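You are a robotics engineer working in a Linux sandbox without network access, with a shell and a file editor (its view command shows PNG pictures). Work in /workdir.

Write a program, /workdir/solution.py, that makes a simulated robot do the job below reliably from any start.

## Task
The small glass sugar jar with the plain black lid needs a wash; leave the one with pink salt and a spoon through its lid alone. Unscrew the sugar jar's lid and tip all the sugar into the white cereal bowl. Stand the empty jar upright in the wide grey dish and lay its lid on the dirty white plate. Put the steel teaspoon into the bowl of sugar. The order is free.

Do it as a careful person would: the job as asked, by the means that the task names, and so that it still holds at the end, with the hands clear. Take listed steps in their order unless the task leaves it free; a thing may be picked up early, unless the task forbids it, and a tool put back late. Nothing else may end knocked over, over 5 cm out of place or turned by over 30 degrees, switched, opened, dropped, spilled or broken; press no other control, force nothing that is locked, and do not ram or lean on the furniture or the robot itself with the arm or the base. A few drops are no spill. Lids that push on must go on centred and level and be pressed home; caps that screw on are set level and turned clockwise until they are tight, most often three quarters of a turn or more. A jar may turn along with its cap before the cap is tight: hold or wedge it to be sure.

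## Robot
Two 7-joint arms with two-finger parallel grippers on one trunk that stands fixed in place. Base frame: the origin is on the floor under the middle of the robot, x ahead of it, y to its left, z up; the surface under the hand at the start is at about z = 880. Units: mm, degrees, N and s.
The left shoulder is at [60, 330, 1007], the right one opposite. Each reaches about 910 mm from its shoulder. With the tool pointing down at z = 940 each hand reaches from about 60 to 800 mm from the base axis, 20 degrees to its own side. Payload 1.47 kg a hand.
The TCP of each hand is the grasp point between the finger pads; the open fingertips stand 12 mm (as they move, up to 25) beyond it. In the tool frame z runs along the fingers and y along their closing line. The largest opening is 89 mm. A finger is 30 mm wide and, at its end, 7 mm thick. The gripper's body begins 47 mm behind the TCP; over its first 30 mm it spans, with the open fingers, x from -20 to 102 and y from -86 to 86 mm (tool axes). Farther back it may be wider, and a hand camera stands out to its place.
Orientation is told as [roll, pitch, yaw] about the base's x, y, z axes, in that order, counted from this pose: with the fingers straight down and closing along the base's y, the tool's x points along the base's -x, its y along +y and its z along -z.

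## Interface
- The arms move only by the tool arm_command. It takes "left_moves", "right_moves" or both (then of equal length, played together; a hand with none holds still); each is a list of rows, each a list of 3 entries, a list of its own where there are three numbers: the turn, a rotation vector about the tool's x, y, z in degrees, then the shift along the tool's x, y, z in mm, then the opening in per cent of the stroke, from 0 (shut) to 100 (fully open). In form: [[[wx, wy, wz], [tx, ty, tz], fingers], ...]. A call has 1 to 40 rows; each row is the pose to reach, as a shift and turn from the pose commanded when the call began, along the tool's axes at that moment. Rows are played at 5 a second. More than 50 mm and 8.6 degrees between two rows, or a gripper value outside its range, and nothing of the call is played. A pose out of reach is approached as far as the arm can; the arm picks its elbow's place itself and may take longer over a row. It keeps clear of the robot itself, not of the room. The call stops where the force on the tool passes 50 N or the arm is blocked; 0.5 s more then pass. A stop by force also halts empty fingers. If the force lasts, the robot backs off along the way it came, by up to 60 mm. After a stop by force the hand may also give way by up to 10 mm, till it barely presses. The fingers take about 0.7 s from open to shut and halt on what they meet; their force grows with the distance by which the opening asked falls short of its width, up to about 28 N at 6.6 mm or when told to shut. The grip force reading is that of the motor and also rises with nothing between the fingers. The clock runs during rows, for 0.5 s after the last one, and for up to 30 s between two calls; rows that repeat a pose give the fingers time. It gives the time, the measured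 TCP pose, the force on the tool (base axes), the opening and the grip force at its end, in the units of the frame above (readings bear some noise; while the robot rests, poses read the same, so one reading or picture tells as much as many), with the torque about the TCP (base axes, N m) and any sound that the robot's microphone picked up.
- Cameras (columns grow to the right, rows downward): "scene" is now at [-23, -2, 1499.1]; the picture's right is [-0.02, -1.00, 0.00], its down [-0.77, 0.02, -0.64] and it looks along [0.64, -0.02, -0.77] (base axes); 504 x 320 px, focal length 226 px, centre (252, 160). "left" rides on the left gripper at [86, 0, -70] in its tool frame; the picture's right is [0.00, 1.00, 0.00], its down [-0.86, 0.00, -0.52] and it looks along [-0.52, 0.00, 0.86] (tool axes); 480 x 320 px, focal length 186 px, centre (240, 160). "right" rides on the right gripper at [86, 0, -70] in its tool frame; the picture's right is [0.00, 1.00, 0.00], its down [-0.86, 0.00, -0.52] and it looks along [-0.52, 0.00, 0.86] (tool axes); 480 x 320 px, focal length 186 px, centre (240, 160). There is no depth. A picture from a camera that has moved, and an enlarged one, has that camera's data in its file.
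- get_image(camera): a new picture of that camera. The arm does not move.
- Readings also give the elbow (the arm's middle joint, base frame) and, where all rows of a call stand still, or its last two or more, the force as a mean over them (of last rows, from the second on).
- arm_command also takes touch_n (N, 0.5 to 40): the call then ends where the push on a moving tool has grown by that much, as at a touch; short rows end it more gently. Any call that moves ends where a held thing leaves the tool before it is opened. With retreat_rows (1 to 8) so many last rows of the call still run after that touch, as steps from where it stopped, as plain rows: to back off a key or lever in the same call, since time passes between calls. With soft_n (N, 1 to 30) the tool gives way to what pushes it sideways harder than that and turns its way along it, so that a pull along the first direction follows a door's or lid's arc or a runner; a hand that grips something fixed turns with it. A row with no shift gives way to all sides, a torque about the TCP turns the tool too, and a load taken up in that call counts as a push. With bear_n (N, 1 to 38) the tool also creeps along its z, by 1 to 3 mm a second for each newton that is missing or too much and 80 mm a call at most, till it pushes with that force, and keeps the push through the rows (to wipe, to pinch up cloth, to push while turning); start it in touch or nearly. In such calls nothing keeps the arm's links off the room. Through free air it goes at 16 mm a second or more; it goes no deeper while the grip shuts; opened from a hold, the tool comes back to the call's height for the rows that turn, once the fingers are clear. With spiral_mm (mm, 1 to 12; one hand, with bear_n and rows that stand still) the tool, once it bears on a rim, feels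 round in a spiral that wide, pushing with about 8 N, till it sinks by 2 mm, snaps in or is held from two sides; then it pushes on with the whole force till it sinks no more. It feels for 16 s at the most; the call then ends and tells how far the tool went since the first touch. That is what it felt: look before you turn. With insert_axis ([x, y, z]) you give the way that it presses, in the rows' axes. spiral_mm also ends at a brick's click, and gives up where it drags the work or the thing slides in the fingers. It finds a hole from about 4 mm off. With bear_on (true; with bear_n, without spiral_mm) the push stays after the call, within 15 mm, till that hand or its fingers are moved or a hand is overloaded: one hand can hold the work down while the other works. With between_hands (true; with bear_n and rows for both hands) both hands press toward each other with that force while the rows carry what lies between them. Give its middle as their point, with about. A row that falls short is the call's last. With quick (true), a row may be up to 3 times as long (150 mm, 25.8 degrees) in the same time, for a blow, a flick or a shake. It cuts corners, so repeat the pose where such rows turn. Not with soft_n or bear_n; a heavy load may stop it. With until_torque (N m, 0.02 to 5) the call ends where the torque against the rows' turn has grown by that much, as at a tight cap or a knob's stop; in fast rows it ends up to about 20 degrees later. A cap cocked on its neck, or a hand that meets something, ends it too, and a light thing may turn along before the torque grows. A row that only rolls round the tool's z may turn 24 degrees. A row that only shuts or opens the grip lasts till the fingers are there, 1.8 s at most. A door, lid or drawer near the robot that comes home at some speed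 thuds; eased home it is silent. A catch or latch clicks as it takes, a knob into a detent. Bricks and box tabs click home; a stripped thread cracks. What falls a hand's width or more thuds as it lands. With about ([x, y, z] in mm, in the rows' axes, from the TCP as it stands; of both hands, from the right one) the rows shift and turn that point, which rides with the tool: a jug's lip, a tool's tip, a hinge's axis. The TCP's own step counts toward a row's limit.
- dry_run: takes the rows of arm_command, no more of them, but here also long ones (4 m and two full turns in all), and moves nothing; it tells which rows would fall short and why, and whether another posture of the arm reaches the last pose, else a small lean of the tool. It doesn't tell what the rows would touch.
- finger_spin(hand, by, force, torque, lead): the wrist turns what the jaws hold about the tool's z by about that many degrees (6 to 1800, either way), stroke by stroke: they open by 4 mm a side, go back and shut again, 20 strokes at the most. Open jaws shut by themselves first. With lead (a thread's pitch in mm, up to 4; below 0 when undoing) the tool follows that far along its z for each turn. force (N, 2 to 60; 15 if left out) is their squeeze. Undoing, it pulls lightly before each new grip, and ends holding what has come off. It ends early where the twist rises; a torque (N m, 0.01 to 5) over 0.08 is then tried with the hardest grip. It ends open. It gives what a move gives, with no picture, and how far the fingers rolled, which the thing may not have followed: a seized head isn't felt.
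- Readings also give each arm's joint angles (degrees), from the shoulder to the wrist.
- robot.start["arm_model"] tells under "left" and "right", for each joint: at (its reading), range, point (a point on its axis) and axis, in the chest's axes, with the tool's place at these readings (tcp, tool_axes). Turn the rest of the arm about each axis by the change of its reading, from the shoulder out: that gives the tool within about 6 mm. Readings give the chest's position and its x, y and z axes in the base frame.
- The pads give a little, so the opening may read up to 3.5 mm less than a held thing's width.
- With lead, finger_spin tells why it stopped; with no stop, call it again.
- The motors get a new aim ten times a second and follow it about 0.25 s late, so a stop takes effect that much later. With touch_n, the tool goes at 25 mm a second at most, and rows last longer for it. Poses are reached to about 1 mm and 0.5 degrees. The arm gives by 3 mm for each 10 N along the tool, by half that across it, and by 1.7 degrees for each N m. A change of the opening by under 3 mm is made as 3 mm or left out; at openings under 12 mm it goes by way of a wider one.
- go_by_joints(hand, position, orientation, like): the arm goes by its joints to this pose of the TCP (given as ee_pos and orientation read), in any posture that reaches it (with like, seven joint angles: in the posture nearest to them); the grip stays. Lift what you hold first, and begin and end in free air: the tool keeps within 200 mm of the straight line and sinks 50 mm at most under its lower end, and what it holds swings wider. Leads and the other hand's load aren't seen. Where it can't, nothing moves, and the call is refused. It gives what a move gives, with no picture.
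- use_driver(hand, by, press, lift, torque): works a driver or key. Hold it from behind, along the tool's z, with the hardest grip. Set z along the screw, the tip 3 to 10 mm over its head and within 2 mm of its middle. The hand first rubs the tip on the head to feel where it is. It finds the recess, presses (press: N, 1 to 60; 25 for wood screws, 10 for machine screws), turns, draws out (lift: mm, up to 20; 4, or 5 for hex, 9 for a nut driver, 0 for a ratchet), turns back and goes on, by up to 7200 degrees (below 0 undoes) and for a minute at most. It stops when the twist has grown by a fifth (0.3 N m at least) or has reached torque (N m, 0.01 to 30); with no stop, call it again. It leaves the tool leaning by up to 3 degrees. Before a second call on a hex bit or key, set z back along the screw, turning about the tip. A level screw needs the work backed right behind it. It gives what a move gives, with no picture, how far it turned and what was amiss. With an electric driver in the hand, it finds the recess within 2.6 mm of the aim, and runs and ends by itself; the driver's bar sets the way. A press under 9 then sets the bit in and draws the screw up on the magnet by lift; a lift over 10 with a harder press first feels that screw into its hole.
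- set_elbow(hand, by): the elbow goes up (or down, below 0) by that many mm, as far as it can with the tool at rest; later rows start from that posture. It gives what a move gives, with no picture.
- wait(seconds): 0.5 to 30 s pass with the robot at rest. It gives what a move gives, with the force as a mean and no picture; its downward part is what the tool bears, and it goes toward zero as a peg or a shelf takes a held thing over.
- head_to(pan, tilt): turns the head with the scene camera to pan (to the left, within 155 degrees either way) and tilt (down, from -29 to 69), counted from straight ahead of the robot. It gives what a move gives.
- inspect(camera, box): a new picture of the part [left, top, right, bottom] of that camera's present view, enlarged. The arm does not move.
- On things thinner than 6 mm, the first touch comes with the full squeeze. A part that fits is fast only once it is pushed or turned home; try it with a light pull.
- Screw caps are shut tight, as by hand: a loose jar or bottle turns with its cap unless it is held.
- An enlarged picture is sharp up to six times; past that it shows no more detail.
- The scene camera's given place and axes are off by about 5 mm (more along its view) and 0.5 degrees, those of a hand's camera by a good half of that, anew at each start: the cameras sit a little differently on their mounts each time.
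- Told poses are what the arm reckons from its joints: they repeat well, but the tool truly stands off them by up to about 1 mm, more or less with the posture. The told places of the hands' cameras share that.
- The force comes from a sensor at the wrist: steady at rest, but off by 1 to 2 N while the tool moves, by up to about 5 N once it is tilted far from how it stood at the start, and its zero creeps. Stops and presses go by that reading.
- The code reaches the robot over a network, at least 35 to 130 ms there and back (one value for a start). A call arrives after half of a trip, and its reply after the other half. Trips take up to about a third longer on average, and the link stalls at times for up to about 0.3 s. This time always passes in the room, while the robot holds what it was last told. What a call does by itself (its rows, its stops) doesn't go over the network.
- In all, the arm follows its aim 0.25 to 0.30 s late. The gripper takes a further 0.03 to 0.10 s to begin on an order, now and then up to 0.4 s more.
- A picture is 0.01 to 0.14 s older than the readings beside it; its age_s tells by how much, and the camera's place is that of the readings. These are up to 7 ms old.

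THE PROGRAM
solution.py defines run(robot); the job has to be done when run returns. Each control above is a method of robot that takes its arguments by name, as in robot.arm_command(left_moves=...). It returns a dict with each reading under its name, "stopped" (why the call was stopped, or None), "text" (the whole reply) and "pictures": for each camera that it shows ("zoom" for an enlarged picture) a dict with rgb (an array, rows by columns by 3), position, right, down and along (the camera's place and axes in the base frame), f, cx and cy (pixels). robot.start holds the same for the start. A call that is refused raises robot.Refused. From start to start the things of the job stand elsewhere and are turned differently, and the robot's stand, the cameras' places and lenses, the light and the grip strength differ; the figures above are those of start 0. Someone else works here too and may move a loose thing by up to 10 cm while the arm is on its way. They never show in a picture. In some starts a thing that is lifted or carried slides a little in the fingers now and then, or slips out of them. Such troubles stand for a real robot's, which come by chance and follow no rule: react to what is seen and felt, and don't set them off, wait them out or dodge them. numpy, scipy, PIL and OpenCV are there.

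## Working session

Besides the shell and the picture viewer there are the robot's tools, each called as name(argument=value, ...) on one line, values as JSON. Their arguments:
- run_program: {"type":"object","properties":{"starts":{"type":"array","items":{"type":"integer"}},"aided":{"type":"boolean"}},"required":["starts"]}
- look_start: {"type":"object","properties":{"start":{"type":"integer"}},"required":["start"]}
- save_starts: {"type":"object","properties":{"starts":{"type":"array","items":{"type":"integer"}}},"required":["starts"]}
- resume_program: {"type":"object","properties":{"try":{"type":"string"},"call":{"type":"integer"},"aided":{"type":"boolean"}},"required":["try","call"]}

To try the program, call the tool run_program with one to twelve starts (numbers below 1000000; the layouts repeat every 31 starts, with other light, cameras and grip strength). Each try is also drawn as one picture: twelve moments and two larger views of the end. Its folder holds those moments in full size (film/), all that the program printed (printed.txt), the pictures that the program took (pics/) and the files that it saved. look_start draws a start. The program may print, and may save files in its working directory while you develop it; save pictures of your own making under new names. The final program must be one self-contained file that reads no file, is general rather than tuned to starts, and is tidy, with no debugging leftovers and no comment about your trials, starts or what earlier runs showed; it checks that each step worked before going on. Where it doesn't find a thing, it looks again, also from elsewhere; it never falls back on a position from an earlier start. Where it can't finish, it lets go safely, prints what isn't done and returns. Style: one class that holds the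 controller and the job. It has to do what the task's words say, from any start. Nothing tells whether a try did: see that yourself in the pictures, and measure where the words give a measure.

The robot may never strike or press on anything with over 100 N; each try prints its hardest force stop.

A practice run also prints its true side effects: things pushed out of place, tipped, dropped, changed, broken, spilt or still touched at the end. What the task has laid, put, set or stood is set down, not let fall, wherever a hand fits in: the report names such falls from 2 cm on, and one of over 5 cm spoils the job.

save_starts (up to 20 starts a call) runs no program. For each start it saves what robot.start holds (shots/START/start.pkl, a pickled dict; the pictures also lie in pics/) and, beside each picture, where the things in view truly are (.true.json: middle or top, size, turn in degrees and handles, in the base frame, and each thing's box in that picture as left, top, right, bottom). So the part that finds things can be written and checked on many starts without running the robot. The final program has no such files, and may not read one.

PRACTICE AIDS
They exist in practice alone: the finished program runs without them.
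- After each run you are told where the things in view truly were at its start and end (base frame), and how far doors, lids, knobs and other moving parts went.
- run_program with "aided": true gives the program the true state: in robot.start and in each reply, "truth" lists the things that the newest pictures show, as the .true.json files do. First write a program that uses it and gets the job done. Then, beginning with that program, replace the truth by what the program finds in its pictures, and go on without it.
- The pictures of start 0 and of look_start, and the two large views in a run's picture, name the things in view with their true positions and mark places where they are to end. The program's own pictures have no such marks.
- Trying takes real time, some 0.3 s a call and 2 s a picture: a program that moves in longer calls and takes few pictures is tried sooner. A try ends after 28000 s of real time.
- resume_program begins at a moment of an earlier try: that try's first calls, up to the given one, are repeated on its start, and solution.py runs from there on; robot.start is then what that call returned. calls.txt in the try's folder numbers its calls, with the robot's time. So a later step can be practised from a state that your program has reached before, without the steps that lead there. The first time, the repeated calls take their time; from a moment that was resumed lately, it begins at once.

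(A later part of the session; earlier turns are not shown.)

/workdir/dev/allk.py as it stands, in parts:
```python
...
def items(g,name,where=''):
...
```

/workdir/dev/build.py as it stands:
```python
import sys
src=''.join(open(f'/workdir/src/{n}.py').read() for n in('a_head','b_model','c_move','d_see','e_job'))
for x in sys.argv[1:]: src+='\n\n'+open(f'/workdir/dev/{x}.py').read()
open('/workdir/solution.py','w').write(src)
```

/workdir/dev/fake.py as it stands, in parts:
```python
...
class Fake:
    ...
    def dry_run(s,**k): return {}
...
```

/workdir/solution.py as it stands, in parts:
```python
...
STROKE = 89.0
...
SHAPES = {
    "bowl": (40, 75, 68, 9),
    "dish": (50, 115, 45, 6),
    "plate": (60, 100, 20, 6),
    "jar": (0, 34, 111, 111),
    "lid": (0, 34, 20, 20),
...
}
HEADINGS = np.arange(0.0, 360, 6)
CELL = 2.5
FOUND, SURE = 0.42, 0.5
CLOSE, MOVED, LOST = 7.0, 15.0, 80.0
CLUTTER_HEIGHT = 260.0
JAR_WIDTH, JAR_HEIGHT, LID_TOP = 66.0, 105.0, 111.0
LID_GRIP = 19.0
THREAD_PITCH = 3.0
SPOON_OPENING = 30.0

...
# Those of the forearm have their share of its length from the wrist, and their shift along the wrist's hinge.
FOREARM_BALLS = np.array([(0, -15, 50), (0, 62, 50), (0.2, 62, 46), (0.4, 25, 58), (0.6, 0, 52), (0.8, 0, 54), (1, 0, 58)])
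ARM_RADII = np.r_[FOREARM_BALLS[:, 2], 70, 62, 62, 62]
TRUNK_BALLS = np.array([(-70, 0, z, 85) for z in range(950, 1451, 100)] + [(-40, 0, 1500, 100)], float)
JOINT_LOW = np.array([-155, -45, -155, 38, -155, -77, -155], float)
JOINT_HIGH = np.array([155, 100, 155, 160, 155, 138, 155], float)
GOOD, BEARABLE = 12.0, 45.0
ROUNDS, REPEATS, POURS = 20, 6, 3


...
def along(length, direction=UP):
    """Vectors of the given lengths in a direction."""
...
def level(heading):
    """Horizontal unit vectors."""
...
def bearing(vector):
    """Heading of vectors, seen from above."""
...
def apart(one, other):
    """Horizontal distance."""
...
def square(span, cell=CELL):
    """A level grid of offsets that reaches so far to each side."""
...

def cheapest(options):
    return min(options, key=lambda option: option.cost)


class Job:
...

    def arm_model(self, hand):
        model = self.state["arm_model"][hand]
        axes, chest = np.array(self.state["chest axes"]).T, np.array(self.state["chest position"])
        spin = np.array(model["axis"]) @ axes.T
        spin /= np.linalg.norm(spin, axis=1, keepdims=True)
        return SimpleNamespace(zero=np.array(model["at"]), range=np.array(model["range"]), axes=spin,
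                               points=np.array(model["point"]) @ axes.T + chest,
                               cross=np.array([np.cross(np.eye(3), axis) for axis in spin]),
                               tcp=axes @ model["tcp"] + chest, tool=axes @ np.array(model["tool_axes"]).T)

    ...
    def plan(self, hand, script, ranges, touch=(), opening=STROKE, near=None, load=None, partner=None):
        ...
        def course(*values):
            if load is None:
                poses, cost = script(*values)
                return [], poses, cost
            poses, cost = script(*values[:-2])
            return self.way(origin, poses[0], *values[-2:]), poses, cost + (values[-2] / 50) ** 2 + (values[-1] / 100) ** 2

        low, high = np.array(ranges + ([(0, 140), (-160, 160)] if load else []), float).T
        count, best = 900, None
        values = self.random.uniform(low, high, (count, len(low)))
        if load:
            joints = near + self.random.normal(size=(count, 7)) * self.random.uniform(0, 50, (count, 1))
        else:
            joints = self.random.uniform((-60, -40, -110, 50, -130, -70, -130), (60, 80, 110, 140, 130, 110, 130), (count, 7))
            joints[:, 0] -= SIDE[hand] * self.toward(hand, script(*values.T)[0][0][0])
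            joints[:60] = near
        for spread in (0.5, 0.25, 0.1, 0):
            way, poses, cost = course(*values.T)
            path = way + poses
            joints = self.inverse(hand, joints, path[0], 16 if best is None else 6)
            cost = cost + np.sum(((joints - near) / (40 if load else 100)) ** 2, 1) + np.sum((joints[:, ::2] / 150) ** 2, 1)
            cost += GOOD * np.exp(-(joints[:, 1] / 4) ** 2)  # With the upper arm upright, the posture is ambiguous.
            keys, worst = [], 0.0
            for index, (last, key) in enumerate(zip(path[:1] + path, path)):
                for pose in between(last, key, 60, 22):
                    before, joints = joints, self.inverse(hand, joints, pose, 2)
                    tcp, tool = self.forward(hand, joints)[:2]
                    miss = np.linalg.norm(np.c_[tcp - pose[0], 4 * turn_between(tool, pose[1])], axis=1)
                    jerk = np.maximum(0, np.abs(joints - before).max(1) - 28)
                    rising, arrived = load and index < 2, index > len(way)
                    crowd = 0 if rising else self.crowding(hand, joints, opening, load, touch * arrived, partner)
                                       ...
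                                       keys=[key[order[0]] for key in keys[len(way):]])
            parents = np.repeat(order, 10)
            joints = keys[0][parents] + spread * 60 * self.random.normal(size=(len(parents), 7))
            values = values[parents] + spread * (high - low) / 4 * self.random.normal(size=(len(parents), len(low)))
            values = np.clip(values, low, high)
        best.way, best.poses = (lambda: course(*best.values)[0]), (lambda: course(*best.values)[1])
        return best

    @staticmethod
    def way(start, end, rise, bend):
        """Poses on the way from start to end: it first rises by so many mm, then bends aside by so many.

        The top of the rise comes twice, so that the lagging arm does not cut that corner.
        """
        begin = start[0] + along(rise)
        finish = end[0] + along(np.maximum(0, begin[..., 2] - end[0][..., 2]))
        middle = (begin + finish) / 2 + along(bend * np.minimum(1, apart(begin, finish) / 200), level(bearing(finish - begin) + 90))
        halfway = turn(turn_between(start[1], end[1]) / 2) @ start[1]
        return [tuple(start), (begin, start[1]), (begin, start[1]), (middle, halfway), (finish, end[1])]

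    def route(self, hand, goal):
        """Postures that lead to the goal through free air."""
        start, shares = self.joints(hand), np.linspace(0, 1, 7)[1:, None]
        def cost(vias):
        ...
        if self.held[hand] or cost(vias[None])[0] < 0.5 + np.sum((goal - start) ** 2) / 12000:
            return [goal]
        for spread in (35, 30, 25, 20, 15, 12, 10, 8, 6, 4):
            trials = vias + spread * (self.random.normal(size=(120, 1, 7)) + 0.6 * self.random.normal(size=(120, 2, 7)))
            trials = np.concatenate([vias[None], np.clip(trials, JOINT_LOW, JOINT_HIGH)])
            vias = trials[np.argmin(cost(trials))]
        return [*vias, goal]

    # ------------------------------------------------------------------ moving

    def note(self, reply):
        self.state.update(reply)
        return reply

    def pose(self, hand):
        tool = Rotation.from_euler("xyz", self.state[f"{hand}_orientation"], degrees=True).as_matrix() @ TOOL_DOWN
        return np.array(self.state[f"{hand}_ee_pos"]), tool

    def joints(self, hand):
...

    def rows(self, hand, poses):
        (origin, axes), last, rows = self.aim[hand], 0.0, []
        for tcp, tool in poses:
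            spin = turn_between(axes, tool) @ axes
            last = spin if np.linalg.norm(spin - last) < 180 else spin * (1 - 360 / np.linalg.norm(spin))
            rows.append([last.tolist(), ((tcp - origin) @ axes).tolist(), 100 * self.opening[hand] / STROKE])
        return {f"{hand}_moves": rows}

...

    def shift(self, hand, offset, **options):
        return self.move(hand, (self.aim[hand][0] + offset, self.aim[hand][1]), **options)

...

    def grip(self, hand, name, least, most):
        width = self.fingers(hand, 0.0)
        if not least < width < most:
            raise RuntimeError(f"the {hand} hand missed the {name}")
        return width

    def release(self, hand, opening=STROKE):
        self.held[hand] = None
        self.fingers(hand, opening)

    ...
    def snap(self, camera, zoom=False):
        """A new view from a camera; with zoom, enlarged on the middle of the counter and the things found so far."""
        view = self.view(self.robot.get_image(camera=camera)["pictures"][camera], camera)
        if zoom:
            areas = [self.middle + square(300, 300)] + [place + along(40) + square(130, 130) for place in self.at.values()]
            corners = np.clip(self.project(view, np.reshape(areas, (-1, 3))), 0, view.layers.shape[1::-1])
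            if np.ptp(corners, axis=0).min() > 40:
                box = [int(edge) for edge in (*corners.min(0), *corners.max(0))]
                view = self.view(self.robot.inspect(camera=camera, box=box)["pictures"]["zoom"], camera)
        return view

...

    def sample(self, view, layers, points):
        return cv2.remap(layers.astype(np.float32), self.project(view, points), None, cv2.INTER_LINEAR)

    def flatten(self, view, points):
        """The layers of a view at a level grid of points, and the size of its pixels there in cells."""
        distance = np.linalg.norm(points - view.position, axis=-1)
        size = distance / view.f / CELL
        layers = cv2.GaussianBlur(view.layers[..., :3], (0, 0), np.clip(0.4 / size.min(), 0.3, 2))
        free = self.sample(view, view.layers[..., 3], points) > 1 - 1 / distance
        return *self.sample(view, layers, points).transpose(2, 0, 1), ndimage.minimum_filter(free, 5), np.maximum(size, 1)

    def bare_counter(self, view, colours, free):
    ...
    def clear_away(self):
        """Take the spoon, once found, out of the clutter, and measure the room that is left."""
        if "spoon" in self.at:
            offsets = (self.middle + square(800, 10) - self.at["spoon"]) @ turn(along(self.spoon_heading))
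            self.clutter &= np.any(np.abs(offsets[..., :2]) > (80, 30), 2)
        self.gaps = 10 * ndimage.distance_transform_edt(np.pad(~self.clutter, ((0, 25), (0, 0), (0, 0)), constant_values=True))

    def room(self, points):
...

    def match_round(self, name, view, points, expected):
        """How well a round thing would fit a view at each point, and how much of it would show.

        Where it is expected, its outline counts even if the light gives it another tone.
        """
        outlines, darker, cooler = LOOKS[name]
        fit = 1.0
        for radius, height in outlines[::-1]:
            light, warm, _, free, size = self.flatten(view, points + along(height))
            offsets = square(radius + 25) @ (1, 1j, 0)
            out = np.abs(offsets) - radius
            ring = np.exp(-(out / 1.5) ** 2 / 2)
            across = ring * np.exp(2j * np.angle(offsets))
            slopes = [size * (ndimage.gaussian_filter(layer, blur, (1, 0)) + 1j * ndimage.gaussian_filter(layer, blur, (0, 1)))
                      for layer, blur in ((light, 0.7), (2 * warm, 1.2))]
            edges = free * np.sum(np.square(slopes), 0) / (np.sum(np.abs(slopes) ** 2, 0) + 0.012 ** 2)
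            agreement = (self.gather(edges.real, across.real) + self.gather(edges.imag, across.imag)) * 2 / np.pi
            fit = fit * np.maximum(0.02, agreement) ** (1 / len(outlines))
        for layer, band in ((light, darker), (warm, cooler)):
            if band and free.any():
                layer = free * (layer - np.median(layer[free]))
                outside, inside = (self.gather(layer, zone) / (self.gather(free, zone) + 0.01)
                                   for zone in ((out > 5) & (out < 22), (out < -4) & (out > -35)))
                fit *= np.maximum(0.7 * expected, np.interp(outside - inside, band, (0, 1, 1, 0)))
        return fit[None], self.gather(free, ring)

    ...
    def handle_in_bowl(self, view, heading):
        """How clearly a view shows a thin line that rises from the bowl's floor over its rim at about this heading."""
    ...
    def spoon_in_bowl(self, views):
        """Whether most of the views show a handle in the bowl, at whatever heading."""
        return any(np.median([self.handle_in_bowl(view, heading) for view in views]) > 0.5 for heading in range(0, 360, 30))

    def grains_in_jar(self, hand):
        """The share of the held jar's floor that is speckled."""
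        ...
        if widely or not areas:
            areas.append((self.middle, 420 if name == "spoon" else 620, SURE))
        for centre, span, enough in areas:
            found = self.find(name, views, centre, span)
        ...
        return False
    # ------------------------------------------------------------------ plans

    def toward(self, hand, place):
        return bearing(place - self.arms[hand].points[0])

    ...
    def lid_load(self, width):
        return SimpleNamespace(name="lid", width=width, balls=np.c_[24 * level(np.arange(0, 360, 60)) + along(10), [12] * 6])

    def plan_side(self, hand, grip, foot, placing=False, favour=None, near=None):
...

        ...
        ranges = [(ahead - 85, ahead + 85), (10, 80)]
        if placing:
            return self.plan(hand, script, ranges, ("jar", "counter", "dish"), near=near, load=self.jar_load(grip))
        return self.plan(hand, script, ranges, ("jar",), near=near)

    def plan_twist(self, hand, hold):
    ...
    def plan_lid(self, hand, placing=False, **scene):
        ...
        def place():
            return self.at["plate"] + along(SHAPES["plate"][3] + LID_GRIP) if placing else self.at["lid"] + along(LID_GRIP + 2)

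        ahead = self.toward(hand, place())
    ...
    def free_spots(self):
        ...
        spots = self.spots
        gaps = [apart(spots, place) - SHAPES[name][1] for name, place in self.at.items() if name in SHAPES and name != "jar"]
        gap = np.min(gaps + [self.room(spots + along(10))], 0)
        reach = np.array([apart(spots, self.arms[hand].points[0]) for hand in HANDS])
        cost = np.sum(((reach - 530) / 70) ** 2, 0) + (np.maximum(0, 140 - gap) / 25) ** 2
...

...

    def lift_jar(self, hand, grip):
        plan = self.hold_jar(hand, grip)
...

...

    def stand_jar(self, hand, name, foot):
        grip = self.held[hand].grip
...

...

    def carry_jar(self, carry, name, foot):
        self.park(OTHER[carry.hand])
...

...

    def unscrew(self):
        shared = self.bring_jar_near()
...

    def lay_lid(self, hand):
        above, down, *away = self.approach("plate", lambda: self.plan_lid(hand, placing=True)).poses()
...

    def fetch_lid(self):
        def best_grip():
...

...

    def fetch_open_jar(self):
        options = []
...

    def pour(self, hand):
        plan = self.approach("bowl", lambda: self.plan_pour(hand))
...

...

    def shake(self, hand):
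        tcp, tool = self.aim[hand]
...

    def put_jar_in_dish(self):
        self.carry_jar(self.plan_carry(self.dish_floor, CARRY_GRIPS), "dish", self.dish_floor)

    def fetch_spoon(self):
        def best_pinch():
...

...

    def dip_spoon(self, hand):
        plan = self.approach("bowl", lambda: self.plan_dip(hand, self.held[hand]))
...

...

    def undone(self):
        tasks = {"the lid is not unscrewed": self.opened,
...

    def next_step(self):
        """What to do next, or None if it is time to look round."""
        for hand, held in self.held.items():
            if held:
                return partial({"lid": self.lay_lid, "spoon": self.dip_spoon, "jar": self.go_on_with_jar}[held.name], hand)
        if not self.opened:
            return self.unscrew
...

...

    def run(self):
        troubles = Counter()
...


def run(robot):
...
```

```bash
cd /workdir; python dev/build.py log; (cd /tmp; timeout 500 python /workdir/dev/fake.py 0 3 25 > /tmp/before.txt 2>&1; cat /tmp/before.txt); python - <<'EOF'
def sub(fn,pairs):
    p=f'/workdir/src/{fn}.py';s=open(p).read()
    for a,b in pairs:
        assert s.count(a)==1,(fn,a,s.count(a))
        s=s.replace(a,b)
    open(p,'w').write(s)
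def doc(fn,items):
    pairs=[]
    for head,text in items:
        ind=' '*(len(head)-len(head.lstrip())+4)
        pairs.append((head+'\n',f'{head}\n{ind}"""{text}"""\n'))
    sub(fn,pairs)
sub('a_head',[
("FOREARM_BALLS = np.array([(0, -15, 50), (0, 62, 50), (0.2, 62, 46), (0.4, 25, 58), (0.6, 0, 52), (0.8, 0, 54), (1, 0, 58)])",
 "FOREARM_BALLS = np.array([(0, -15, 50), (0, 62, 50), (0.2, 62, 46), (0.4, 25, 58),\n                          (0.6, 0, 52), (0.8, 0, 54), (1, 0, 58)])"),
("""HEADINGS = np.arange(0.0, 360, 6)
CELL = 2.5
FOUND, SURE = 0.42, 0.5
CLOSE, MOVED, LOST = 7.0, 15.0, 80.0
CLUTTER_HEIGHT = 260.0
JAR_WIDTH""","""HEADINGS = np.arange(0.0, 360, 6)
CELL = 2.5
# The least score of a find: near where the thing was, and anywhere else.
FOUND, SURE = 0.42, 0.5
# Doubt about a place: after a close look, when the thing may have shifted, and when it has fallen.
CLOSE, MOVED, LOST = 7.0, 15.0, 80.0
CLUTTER_HEIGHT = 260.0

JAR_WIDTH"""),
("""GOOD, BEARABLE = 12.0, 45.0
ROUNDS, REPEATS, POURS = 20, 6, 3
""","""
# Costs of a plan: one that needs no bettering, and the worst that is still followed.
GOOD, BEARABLE = 12.0, 45.0
# How often to look round and go on, to meet the same trouble, and to pour, before giving up.
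ROUNDS, REPEATS, POURS = 20, 6, 3
"""),
])
doc('a_head',[("def cheapest(options):","The option with the least cost."),
("    def arm_model(self, hand):","The joints of an arm in the base frame, as they stand at the model's zero.")])
sub('b_model',[
("""            return self.way(origin, poses[0], *values[-2:]), poses, cost + (values[-2] / 50) ** 2 + (values[-1] / 100) ** 2
""","""            rise, bend = values[-2:]
            return self.way(origin, poses[0], rise, bend), poses, cost + (rise / 50) ** 2 + (bend / 100) ** 2
"""),
("""            joints = self.random.uniform((-60, -40, -110, 50, -130, -70, -130), (60, 80, 110, 140, 130, 110, 130), (count, 7))
""","""            joints = self.random.uniform(*USUAL_JOINTS, (count, 7))
"""),
("""            cost = cost + np.sum(((joints - near) / (40 if load else 100)) ** 2, 1) + np.sum((joints[:, ::2] / 150) ** 2, 1)
""","""            cost = cost + np.sum(((joints - near) / (40 if load else 100)) ** 2, 1)
            cost += np.sum((joints[:, ::2] / 150) ** 2, 1)
"""),
("""        middle = (begin + finish) / 2 + along(bend * np.minimum(1, apart(begin, finish) / 200), level(bearing(finish - begin) + 90))
""","""        aside = level(bearing(finish - begin) + 90)
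        middle = (begin + finish) / 2 + along(bend * np.minimum(1, apart(begin, finish) / 200), aside)
"""),
])
sub('a_head',[("JOINT_HIGH = np.array([155, 100, 155, 160, 155, 138, 155], float)\n","JOINT_HIGH = np.array([155, 100, 155, 160, 155, 138, 155], float)\nUSUAL_JOINTS = (-60, -40, -110, 50, -130, -70, -130), (60, 80, 110, 140, 130, 110, 130)\n")])
sub('c_move',[
("""        \"\"\"Go to a posture by the joints, in short steps so that the arm keeps to the planned way. Says if it got there.\"\"\"""",
 """        \"\"\"Go to a posture by the joints, in steps short enough to keep to the route. Says if it got there.\"\"\""""),
])
doc('c_move',[
("    def note(self, reply):","Keep the readings of a reply."),
("    def pose(self, hand):","The measured TCP and tool axes."),
("    def rows(self, hand, poses):","Poses in the base frame as the argument of arm_command or dry_run."),
("    def shift(self, hand, offset, **options):","Move without turning."),
("    def grip(self, hand, name, least, most):","Shut the fingers on a thing, which must then be between least and most wide. Gives its width."),
("    def release(self, hand, opening=STROKE):","Open the fingers and let go of what they hold."),
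])
sub('d_see',[
("""            areas = [self.middle + square(300, 300)] + [place + along(40) + square(130, 130) for place in self.at.values()]
""","""            areas = [self.middle + square(300, 300)]
            areas += [place + along(40) + square(130, 130) for place in self.at.values()]
"""),
("""        return *self.sample(view, layers, points).transpose(2, 0, 1), ndimage.minimum_filter(free, 5), np.maximum(size, 1)
""","""        light, warm, bare = self.sample(view, layers, points).transpose(2, 0, 1)
        return light, warm, bare, ndimage.minimum_filter(free, 5), np.maximum(size, 1)
"""),
("""        self.gaps = 10 * ndimage.distance_transform_edt(np.pad(~self.clutter, ((0, 25), (0, 0), (0, 0)), constant_values=True))
""","""        empty = np.pad(~self.clutter, ((0, 25), (0, 0), (0, 0)), constant_values=True)
        self.gaps = 10 * ndimage.distance_transform_edt(empty)
"""),
("""            slopes = [size * (ndimage.gaussian_filter(layer, blur, (1, 0)) + 1j * ndimage.gaussian_filter(layer, blur, (0, 1)))
                      for layer, blur in ((light, 0.7), (2 * warm, 1.2))]
""","""            slopes = [size * self.slope(light, 0.7), size * self.slope(2 * warm, 1.2)]
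"""),
("""    def match_round(self, name, view, points, expected):
""","""    @staticmethod
    def slope(image, blur):
        \"\"\"The gradient of an image, as complex numbers.\"\"\"
        return ndimage.gaussian_filter(image, blur, (1, 0)) + 1j * ndimage.gaussian_filter(image, blur, (0, 1))

    def match_round(self, name, view, points, expected):
"""),
("""        return any(np.median([self.handle_in_bowl(view, heading) for view in views]) > 0.5 for heading in range(0, 360, 30))
""","""        return any(np.median([self.handle_in_bowl(view, heading) for view in views]) > 0.5
                   for heading in range(0, 360, 30))
"""),
])
doc('d_see',[("    def sample(self, view, layers, points):","The values of a view's layers where points show in it.")])
sub('e_job',[
("""        return SimpleNamespace(name="lid", width=width, balls=np.c_[24 * level(np.arange(0, 360, 60)) + along(10), [12] * 6])
""","""        \"\"\"The lid as it lies in the hand.\"\"\"
        balls = np.c_[24 * level(np.arange(0, 360, 60)) + along(10), [12] * 6]
        return SimpleNamespace(name="lid", width=width, balls=balls)
"""),
("""            return self.at["plate"] + along(SHAPES["plate"][3] + LID_GRIP) if placing else self.at["lid"] + along(LID_GRIP + 2)
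""","""            if placing:
                return self.at["plate"] + along(SHAPES["plate"][3] + LID_GRIP)
            return self.at["lid"] + along(LID_GRIP + 2)
"""),
("""        gaps = [apart(spots, place) - SHAPES[name][1] for name, place in self.at.items() if name in SHAPES and name != "jar"]
""","""        gaps = [apart(spots, place) - SHAPES[name][1] for name, place in self.at.items()
                if name in SHAPES and name != "jar"]
"""),
("""        for hand, held in self.held.items():
            if held:
                return partial({"lid": self.lay_lid, "spoon": self.dip_spoon, "jar": self.go_on_with_jar}[held.name], hand)
""","""        when_holding = {"lid": self.lay_lid, "spoon": self.dip_spoon, "jar": self.go_on_with_jar}
        for hand, held in self.held.items():
            if held:
                return partial(when_holding[held.name], hand)
"""),
("    # ------------------------------------------------------------------ plans\n","\n    # ------------------------------------------------------------------ plans\n"),
])
sub('c_move',[("    # ------------------------------------------------------------------ moving\n","\n    # ------------------------------------------------------------------ moving\n")])
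doc('e_job',[
("    def toward(self, hand, place):","Heading from a shoulder to a place."),
("    def lift_jar(self, hand, grip):","Take the standing jar and raise it a little."),
("    def stand_jar(self, hand, name, foot):","Stand the held jar at foot(), which lies on the named thing or, with None, on the counter."),
("    def carry_jar(self, carry, name, foot):","Pick the jar up and stand it elsewhere."),
("    def unscrew(self):","Hold the jar, turn the lid stroke by stroke till it comes off, and lay it on the plate."),
("    def lay_lid(self, hand):","Lay the held lid on the plate."),
("    def fetch_lid(self):","Pick up the lid that lies loose."),
("    def fetch_open_jar(self):","Pick up the open jar with the hand that can best pour from it and then stand it in the dish."),
("    def pour(self, hand):","Tip the held jar over the bowl and shake it out; turn back at once if the bowl has been moved."),
("    def shake(self, hand):","Jog a hand up and down."),
("    def put_jar_in_dish(self):","Bring the empty jar from where it stands to the dish."),
("    def fetch_spoon(self):","Feel for the counter with the fingers astride the spoon's handle, pinch it and lift it."),
("    def dip_spoon(self, hand):","Lay the held spoon in the bowl, and look whether it leans on the rim."),
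("    def undone(self):","What is left of the job, in words."),
("    def run(self):","Look round and do the next steps till a last look finds all done; after a trouble, begin with a look."),
])
EOF
python dev/build.py; awk 'length>120{print FILENAME":"FNR": "length}' src/*.py; python -m pyflakes solution.py 2>&1 | head; python -m pycodestyle --max-line-length=120 solution.py 2>&1 | head;  python dev/build.py log; (cd /tmp; timeout 250 python /workdir/dev/fake.py 0 3 25 > /tmp/after.txt 2>&1; cat /tmp/after.txt)
```

```text
0 cpu 31 t 175  jar/r:3 None/l:3 plate/l:1 jar/r:2 bowl/r:7 dish/r:1 spoon/r:3 bowl/r:2
3 cpu 37 t 182  jar/l:2 None/l:1 jar/r:6 None/l:4 plate/l:1 jar/r:1 bowl/r:6 dish/r:2 spoon/r:3 bowl/r:0
25 cpu 37 t 188  jar/l:2 None/l:1 jar/r:1 None/l:3 plate/l:0 jar/r:1 bowl/r:7 dish/r:3 spoon/r:3 bowl/r:3
src/b_model.py:105: 123
src/b_model.py:113: 126
src/b_model.py:120: 124
src/b_model.py:155: 132
src/c_move.py:27: 123
src/d_see.py:29: 123
src/d_see.py:51: 122
src/d_see.py:90: 127
src/d_see.py:118: 127
src/d_see.py:218: 124
src/e_job.py:15: 125
src/e_job.py:53: 127
src/e_job.py:137: 125
src/e_job.py:407: 123
python3.13: No module named pyflakes
python3.13: No module named pycodestyle
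0 cpu 29 t 175  jar/r:3 None/l:3 plate/l:1 jar/r:2 bowl/r:7 dish/r:1 spoon/r:3 bowl/r:2
3 cpu 35 t 182  jar/l:2 None/l:1 jar/r:6 None/l:4 plate/l:1 jar/r:1 bowl/r:6 dish/r:2 spoon/r:3 bowl/r:0
25 cpu 37 t 188  jar/l:2 None/l:1 jar/r:1 None/l:3 plate/l:0 jar/r:1 bowl/r:7 dish/r:3 spoon/r:3 bowl/r:3Traceback (most recent call last):
  File "<stdin>", line 39, in <module>
  File "<stdin>", line 12, in doc
  File "<stdin>", line 4, in sub
AssertionError: ('a_head', '    def arm_model(self, hand):\n', 0)
```

```bash
cd /workdir; cat > dev/ed.py <<'EOF'
def sub(fn,pairs):
    p=f'/workdir/src/{fn}.py';s=open(p).read()
    for a,b in pairs:
        assert s.count(a)==1,(fn,a,s.count(a))
        s=s.replace(a,b)
    open(p,'w').write(s)
def doc(fn,items):
    pairs=[]
    for head,text in items:
        ind=' '*(len(head)-len(head.lstrip())+4)
        pairs.append((head+'\n',f'{head}\n{ind}"""{text}"""\n'))
    sub(fn,pairs)
EOF
PYTHONPATH=dev python - <<'EOF'
from ed import *
doc('a_head',[("def cheapest(options):","The option with the least cost.")])
doc('b_model',[("    def arm_model(self, hand):","The joints of an arm in the base frame, as they stand at the model's zero.")])
sub('b_model',[
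("""            return self.way(origin, poses[0], *values[-2:]), poses, cost + (values[-2] / 50) ** 2 + (values[-1] / 100) ** 2
""","""            rise, bend = values[-2:]
            return self.way(origin, poses[0], rise, bend), poses, cost + (rise / 50) ** 2 + (bend / 100) ** 2
"""),
("""            joints = self.random.uniform((-60, -40, -110, 50, -130, -70, -130), (60, 80, 110, 140, 130, 110, 130), (count, 7))
""","""            joints = self.random.uniform(*USUAL_JOINTS, (count, 7))
"""),
("""            cost = cost + np.sum(((joints - near) / (40 if load else 100)) ** 2, 1) + np.sum((joints[:, ::2] / 150) ** 2, 1)
""","""            cost = cost + np.sum(((joints - near) / (40 if load else 100)) ** 2, 1)
            cost += np.sum((joints[:, ::2] / 150) ** 2, 1)
"""),
("""        middle = (begin + finish) / 2 + along(bend * np.minimum(1, apart(begin, finish) / 200), level(bearing(finish - begin) + 90))
""","""        aside = level(bearing(finish - begin) + 90)
        middle = (begin + finish) / 2 + along(bend * np.minimum(1, apart(begin, finish) / 200), aside)
"""),
])
sub('a_head',[("JOINT_HIGH = np.array([155, 100, 155, 160, 155, 138, 155], float)\n","JOINT_HIGH = np.array([155, 100, 155, 160, 155, 138, 155], float)\nUSUAL_JOINTS = (-60, -40, -110, 50, -130, -70, -130), (60, 80, 110, 140, 130, 110, 130)\n")])
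sub('c_move',[
("""        \"\"\"Go to a posture by the joints, in short steps so that the arm keeps to the planned way. Says if it got there.\"\"\"""",
 """        \"\"\"Go to a posture by the joints, in steps short enough to keep to the route. Says if it got there.\"\"\""""),
])
doc('c_move',[
("    def note(self, reply):","Keep the readings of a reply."),
("    def pose(self, hand):","The measured TCP and tool axes."),
("    def rows(self, hand, poses):","Poses in the base frame as the argument of arm_command or dry_run."),
("    def shift(self, hand, offset, **options):","Move without turning."),
("    def grip(self, hand, name, least, most):","Shut the fingers on a thing, which must then be between least and most wide. Gives its width."),
("    def release(self, hand, opening=STROKE):","Open the fingers and let go of what they hold."),
])
sub('d_see',[
("""            areas = [self.middle + square(300, 300)] + [place + along(40) + square(130, 130) for place in self.at.values()]
""","""            areas = [self.middle + square(300, 300)]
            areas += [place + along(40) + square(130, 130) for place in self.at.values()]
"""),
("""        return *self.sample(view, layers, points).transpose(2, 0, 1), ndimage.minimum_filter(free, 5), np.maximum(size, 1)
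""","""        light, warm, bare = self.sample(view, layers, points).transpose(2, 0, 1)
        return light, warm, bare, ndimage.minimum_filter(free, 5), np.maximum(size, 1)
"""),
("""        self.gaps = 10 * ndimage.distance_transform_edt(np.pad(~self.clutter, ((0, 25), (0, 0), (0, 0)), constant_values=True))
""","""        empty = np.pad(~self.clutter, ((0, 25), (0, 0), (0, 0)), constant_values=True)
        self.gaps = 10 * ndimage.distance_transform_edt(empty)
"""),
("""            slopes = [size * (ndimage.gaussian_filter(layer, blur, (1, 0)) + 1j * ndimage.gaussian_filter(layer, blur, (0, 1)))
                      for layer, blur in ((light, 0.7), (2 * warm, 1.2))]
""","""            slopes = [size * self.slope(light, 0.7), size * self.slope(2 * warm, 1.2)]
"""),
("""    def match_round(self, name, view, points, expected):
""","""    @staticmethod
    def slope(image, blur):
        \"\"\"The gradient of an image, as complex numbers.\"\"\"
        return ndimage.gaussian_filter(image, blur, (1, 0)) + 1j * ndimage.gaussian_filter(image, blur, (0, 1))

    def match_round(self, name, view, points, expected):
"""),
("""        return any(np.median([self.handle_in_bowl(view, heading) for view in views]) > 0.5 for heading in range(0, 360, 30))
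""","""        return any(np.median([self.handle_in_bowl(view, heading) for view in views]) > 0.5
                   for heading in range(0, 360, 30))
"""),
])
doc('d_see',[("    def sample(self, view, layers, points):","The values of a view's layers where points show in it.")])
sub('e_job',[
("""        return SimpleNamespace(name="lid", width=width, balls=np.c_[24 * level(np.arange(0, 360, 60)) + along(10), [12] * 6])
""","""        \"\"\"The lid as it lies in the hand.\"\"\"
        balls = np.c_[24 * level(np.arange(0, 360, 60)) + along(10), [12] * 6]
        return SimpleNamespace(name="lid", width=width, balls=balls)
"""),
("""            return self.at["plate"] + along(SHAPES["plate"][3] + LID_GRIP) if placing else self.at["lid"] + along(LID_GRIP + 2)
""","""            if placing:
                return self.at["plate"] + along(SHAPES["plate"][3] + LID_GRIP)
            return self.at["lid"] + along(LID_GRIP + 2)
"""),
("""        gaps = [apart(spots, place) - SHAPES[name][1] for name, place in self.at.items() if name in SHAPES and name != "jar"]
""","""        gaps = [apart(spots, place) - SHAPES[name][1] for name, place in self.at.items()
                if name in SHAPES and name != "jar"]
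"""),
("""        for hand, held in self.held.items():
            if held:
                return partial({"lid": self.lay_lid, "spoon": self.dip_spoon, "jar": self.go_on_with_jar}[held.name], hand)
""","""        when_holding = {"lid": self.lay_lid, "spoon": self.dip_spoon, "jar": self.go_on_with_jar}
        for hand, held in self.held.items():
            if held:
                return partial(when_holding[held.name], hand)
"""),
("    # ------------------------------------------------------------------ plans\n","\n    # ------------------------------------------------------------------ plans\n"),
])
sub('c_move',[("    # ------------------------------------------------------------------ moving\n","\n    # ------------------------------------------------------------------ moving\n")])
doc('e_job',[
("    def toward(self, hand, place):","Heading from a shoulder to a place."),
("    def lift_jar(self, hand, grip):","Take the standing jar and raise it a little."),
("    def stand_jar(self, hand, name, foot):","Stand the held jar at foot(), which lies on the named thing or, with None, on the counter."),
("    def carry_jar(self, carry, name, foot):","Pick the jar up and stand it elsewhere."),
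("    def unscrew(self):","Hold the jar, turn the lid stroke by stroke till it comes off, and lay it on the plate."),
("    def lay_lid(self, hand):","Lay the held lid on the plate."),
("    def fetch_lid(self):","Pick up the lid that lies loose."),
("    def fetch_open_jar(self):","Pick up the open jar with the hand that can best pour from it and then stand it in the dish."),
("    def pour(self, hand):","Tip the held jar over the bowl and shake it out; turn back at once if the bowl has been moved."),
("    def shake(self, hand):","Jog a hand up and down."),
("    def put_jar_in_dish(self):","Bring the empty jar from where it stands to the dish."),
("    def fetch_spoon(self):","Feel for the counter with the fingers astride the spoon's handle, pinch it and lift it."),
("    def dip_spoon(self, hand):","Lay the held spoon in the bowl, and look whether it leans on the rim."),
("    def undone(self):","What is left of the job, in words."),
("    def run(self):","Look round and do the next steps till a last look finds all done; after a trouble, begin with a look."),
])
EOF
python dev/build.py; awk 'length>120{print FILENAME":"FNR": "length}' src/*.py; grep -n -B3 -A2 -- "# -------" solution.py | cut -c1-90;  python dev/build.py log; (cd /tmp; timeout 250 python /workdir/dev/fake.py 0 3 25 > /tmp/after.txt 2>&1; cat /tmp/after.txt)
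```

```text
163-        self.pours = 0
164-        self.first_views = [self.view(picture, camera) for camera, picture in robot.st
165-
166:    # ------------------------------------------------------------------ model of the 
167-
168-    def arm_model(self, hand):
--
346-        return [*vias, goal]
347-
348-
349:    # ------------------------------------------------------------------ moving
350-
351-    def note(self, reply):
--
482-        """The hand high over the work and looking down, so many degrees toward its ow
483-        return np.array([-SIDE[hand] * self.toward(hand, self.middle) - aside, -35, 0,
484-
485:    # ------------------------------------------------------------------ seeing
486-
487-    def view(self, picture, camera):
--
776-                return True
777-        return False
778-
779:    # ------------------------------------------------------------------ plans
780-
781-    def toward(self, hand, place):
--
928-                chosen.append(spot)
929-        return chosen
930-
931:    # ------------------------------------------------------------------ handling
932-
933-    def approach(self, name, planner):
--
1030-            self.carry_jar(*move)
1031-        return best
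1032-
1033:    # ------------------------------------------------------------------ steps of the
1034-
1035-    def unscrew(self):
--
1182-        self.release(hand)
1183-        self.dipped = self.handle_in_bowl(self.snap(hand), plan.values[0] + 180) > 0.
1184-
1185:    # ------------------------------------------------------------------ the whole jo
1186-
1187-    def lies_in(self, name, vessel, slack):
0 cpu 31 t 175  jar/r:3 None/l:3 plate/l:1 jar/r:2 bowl/r:7 dish/r:1 spoon/r:3 bowl/r:2
3 cpu 33 t 182  jar/l:2 None/l:1 jar/r:6 None/l:4 plate/l:1 jar/r:1 bowl/r:6 dish/r:2 spoon/r:3 bowl/r:0
25 cpu 35 t 188  jar/l:2 None/l:1 jar/r:1 None/l:3 plate/l:0 jar/r:1 bowl/r:7 dish/r:3 spoon/r:3 bowl/r:3
```

```bash
cd /workdir; sed -i '1{/^$/d}' src/c_move.py; python dev/build.py log; sed -n 344,351p solution.py
```

```text
            trials = np.concatenate([vias[None], np.clip(trials, JOINT_LOW, JOINT_HIGH)])
            vias = trials[np.argmin(cost(trials))]
        return [*vias, goal]

    # ------------------------------------------------------------------ moving

    def note(self, reply):
        """Keep the readings of a reply."""
```

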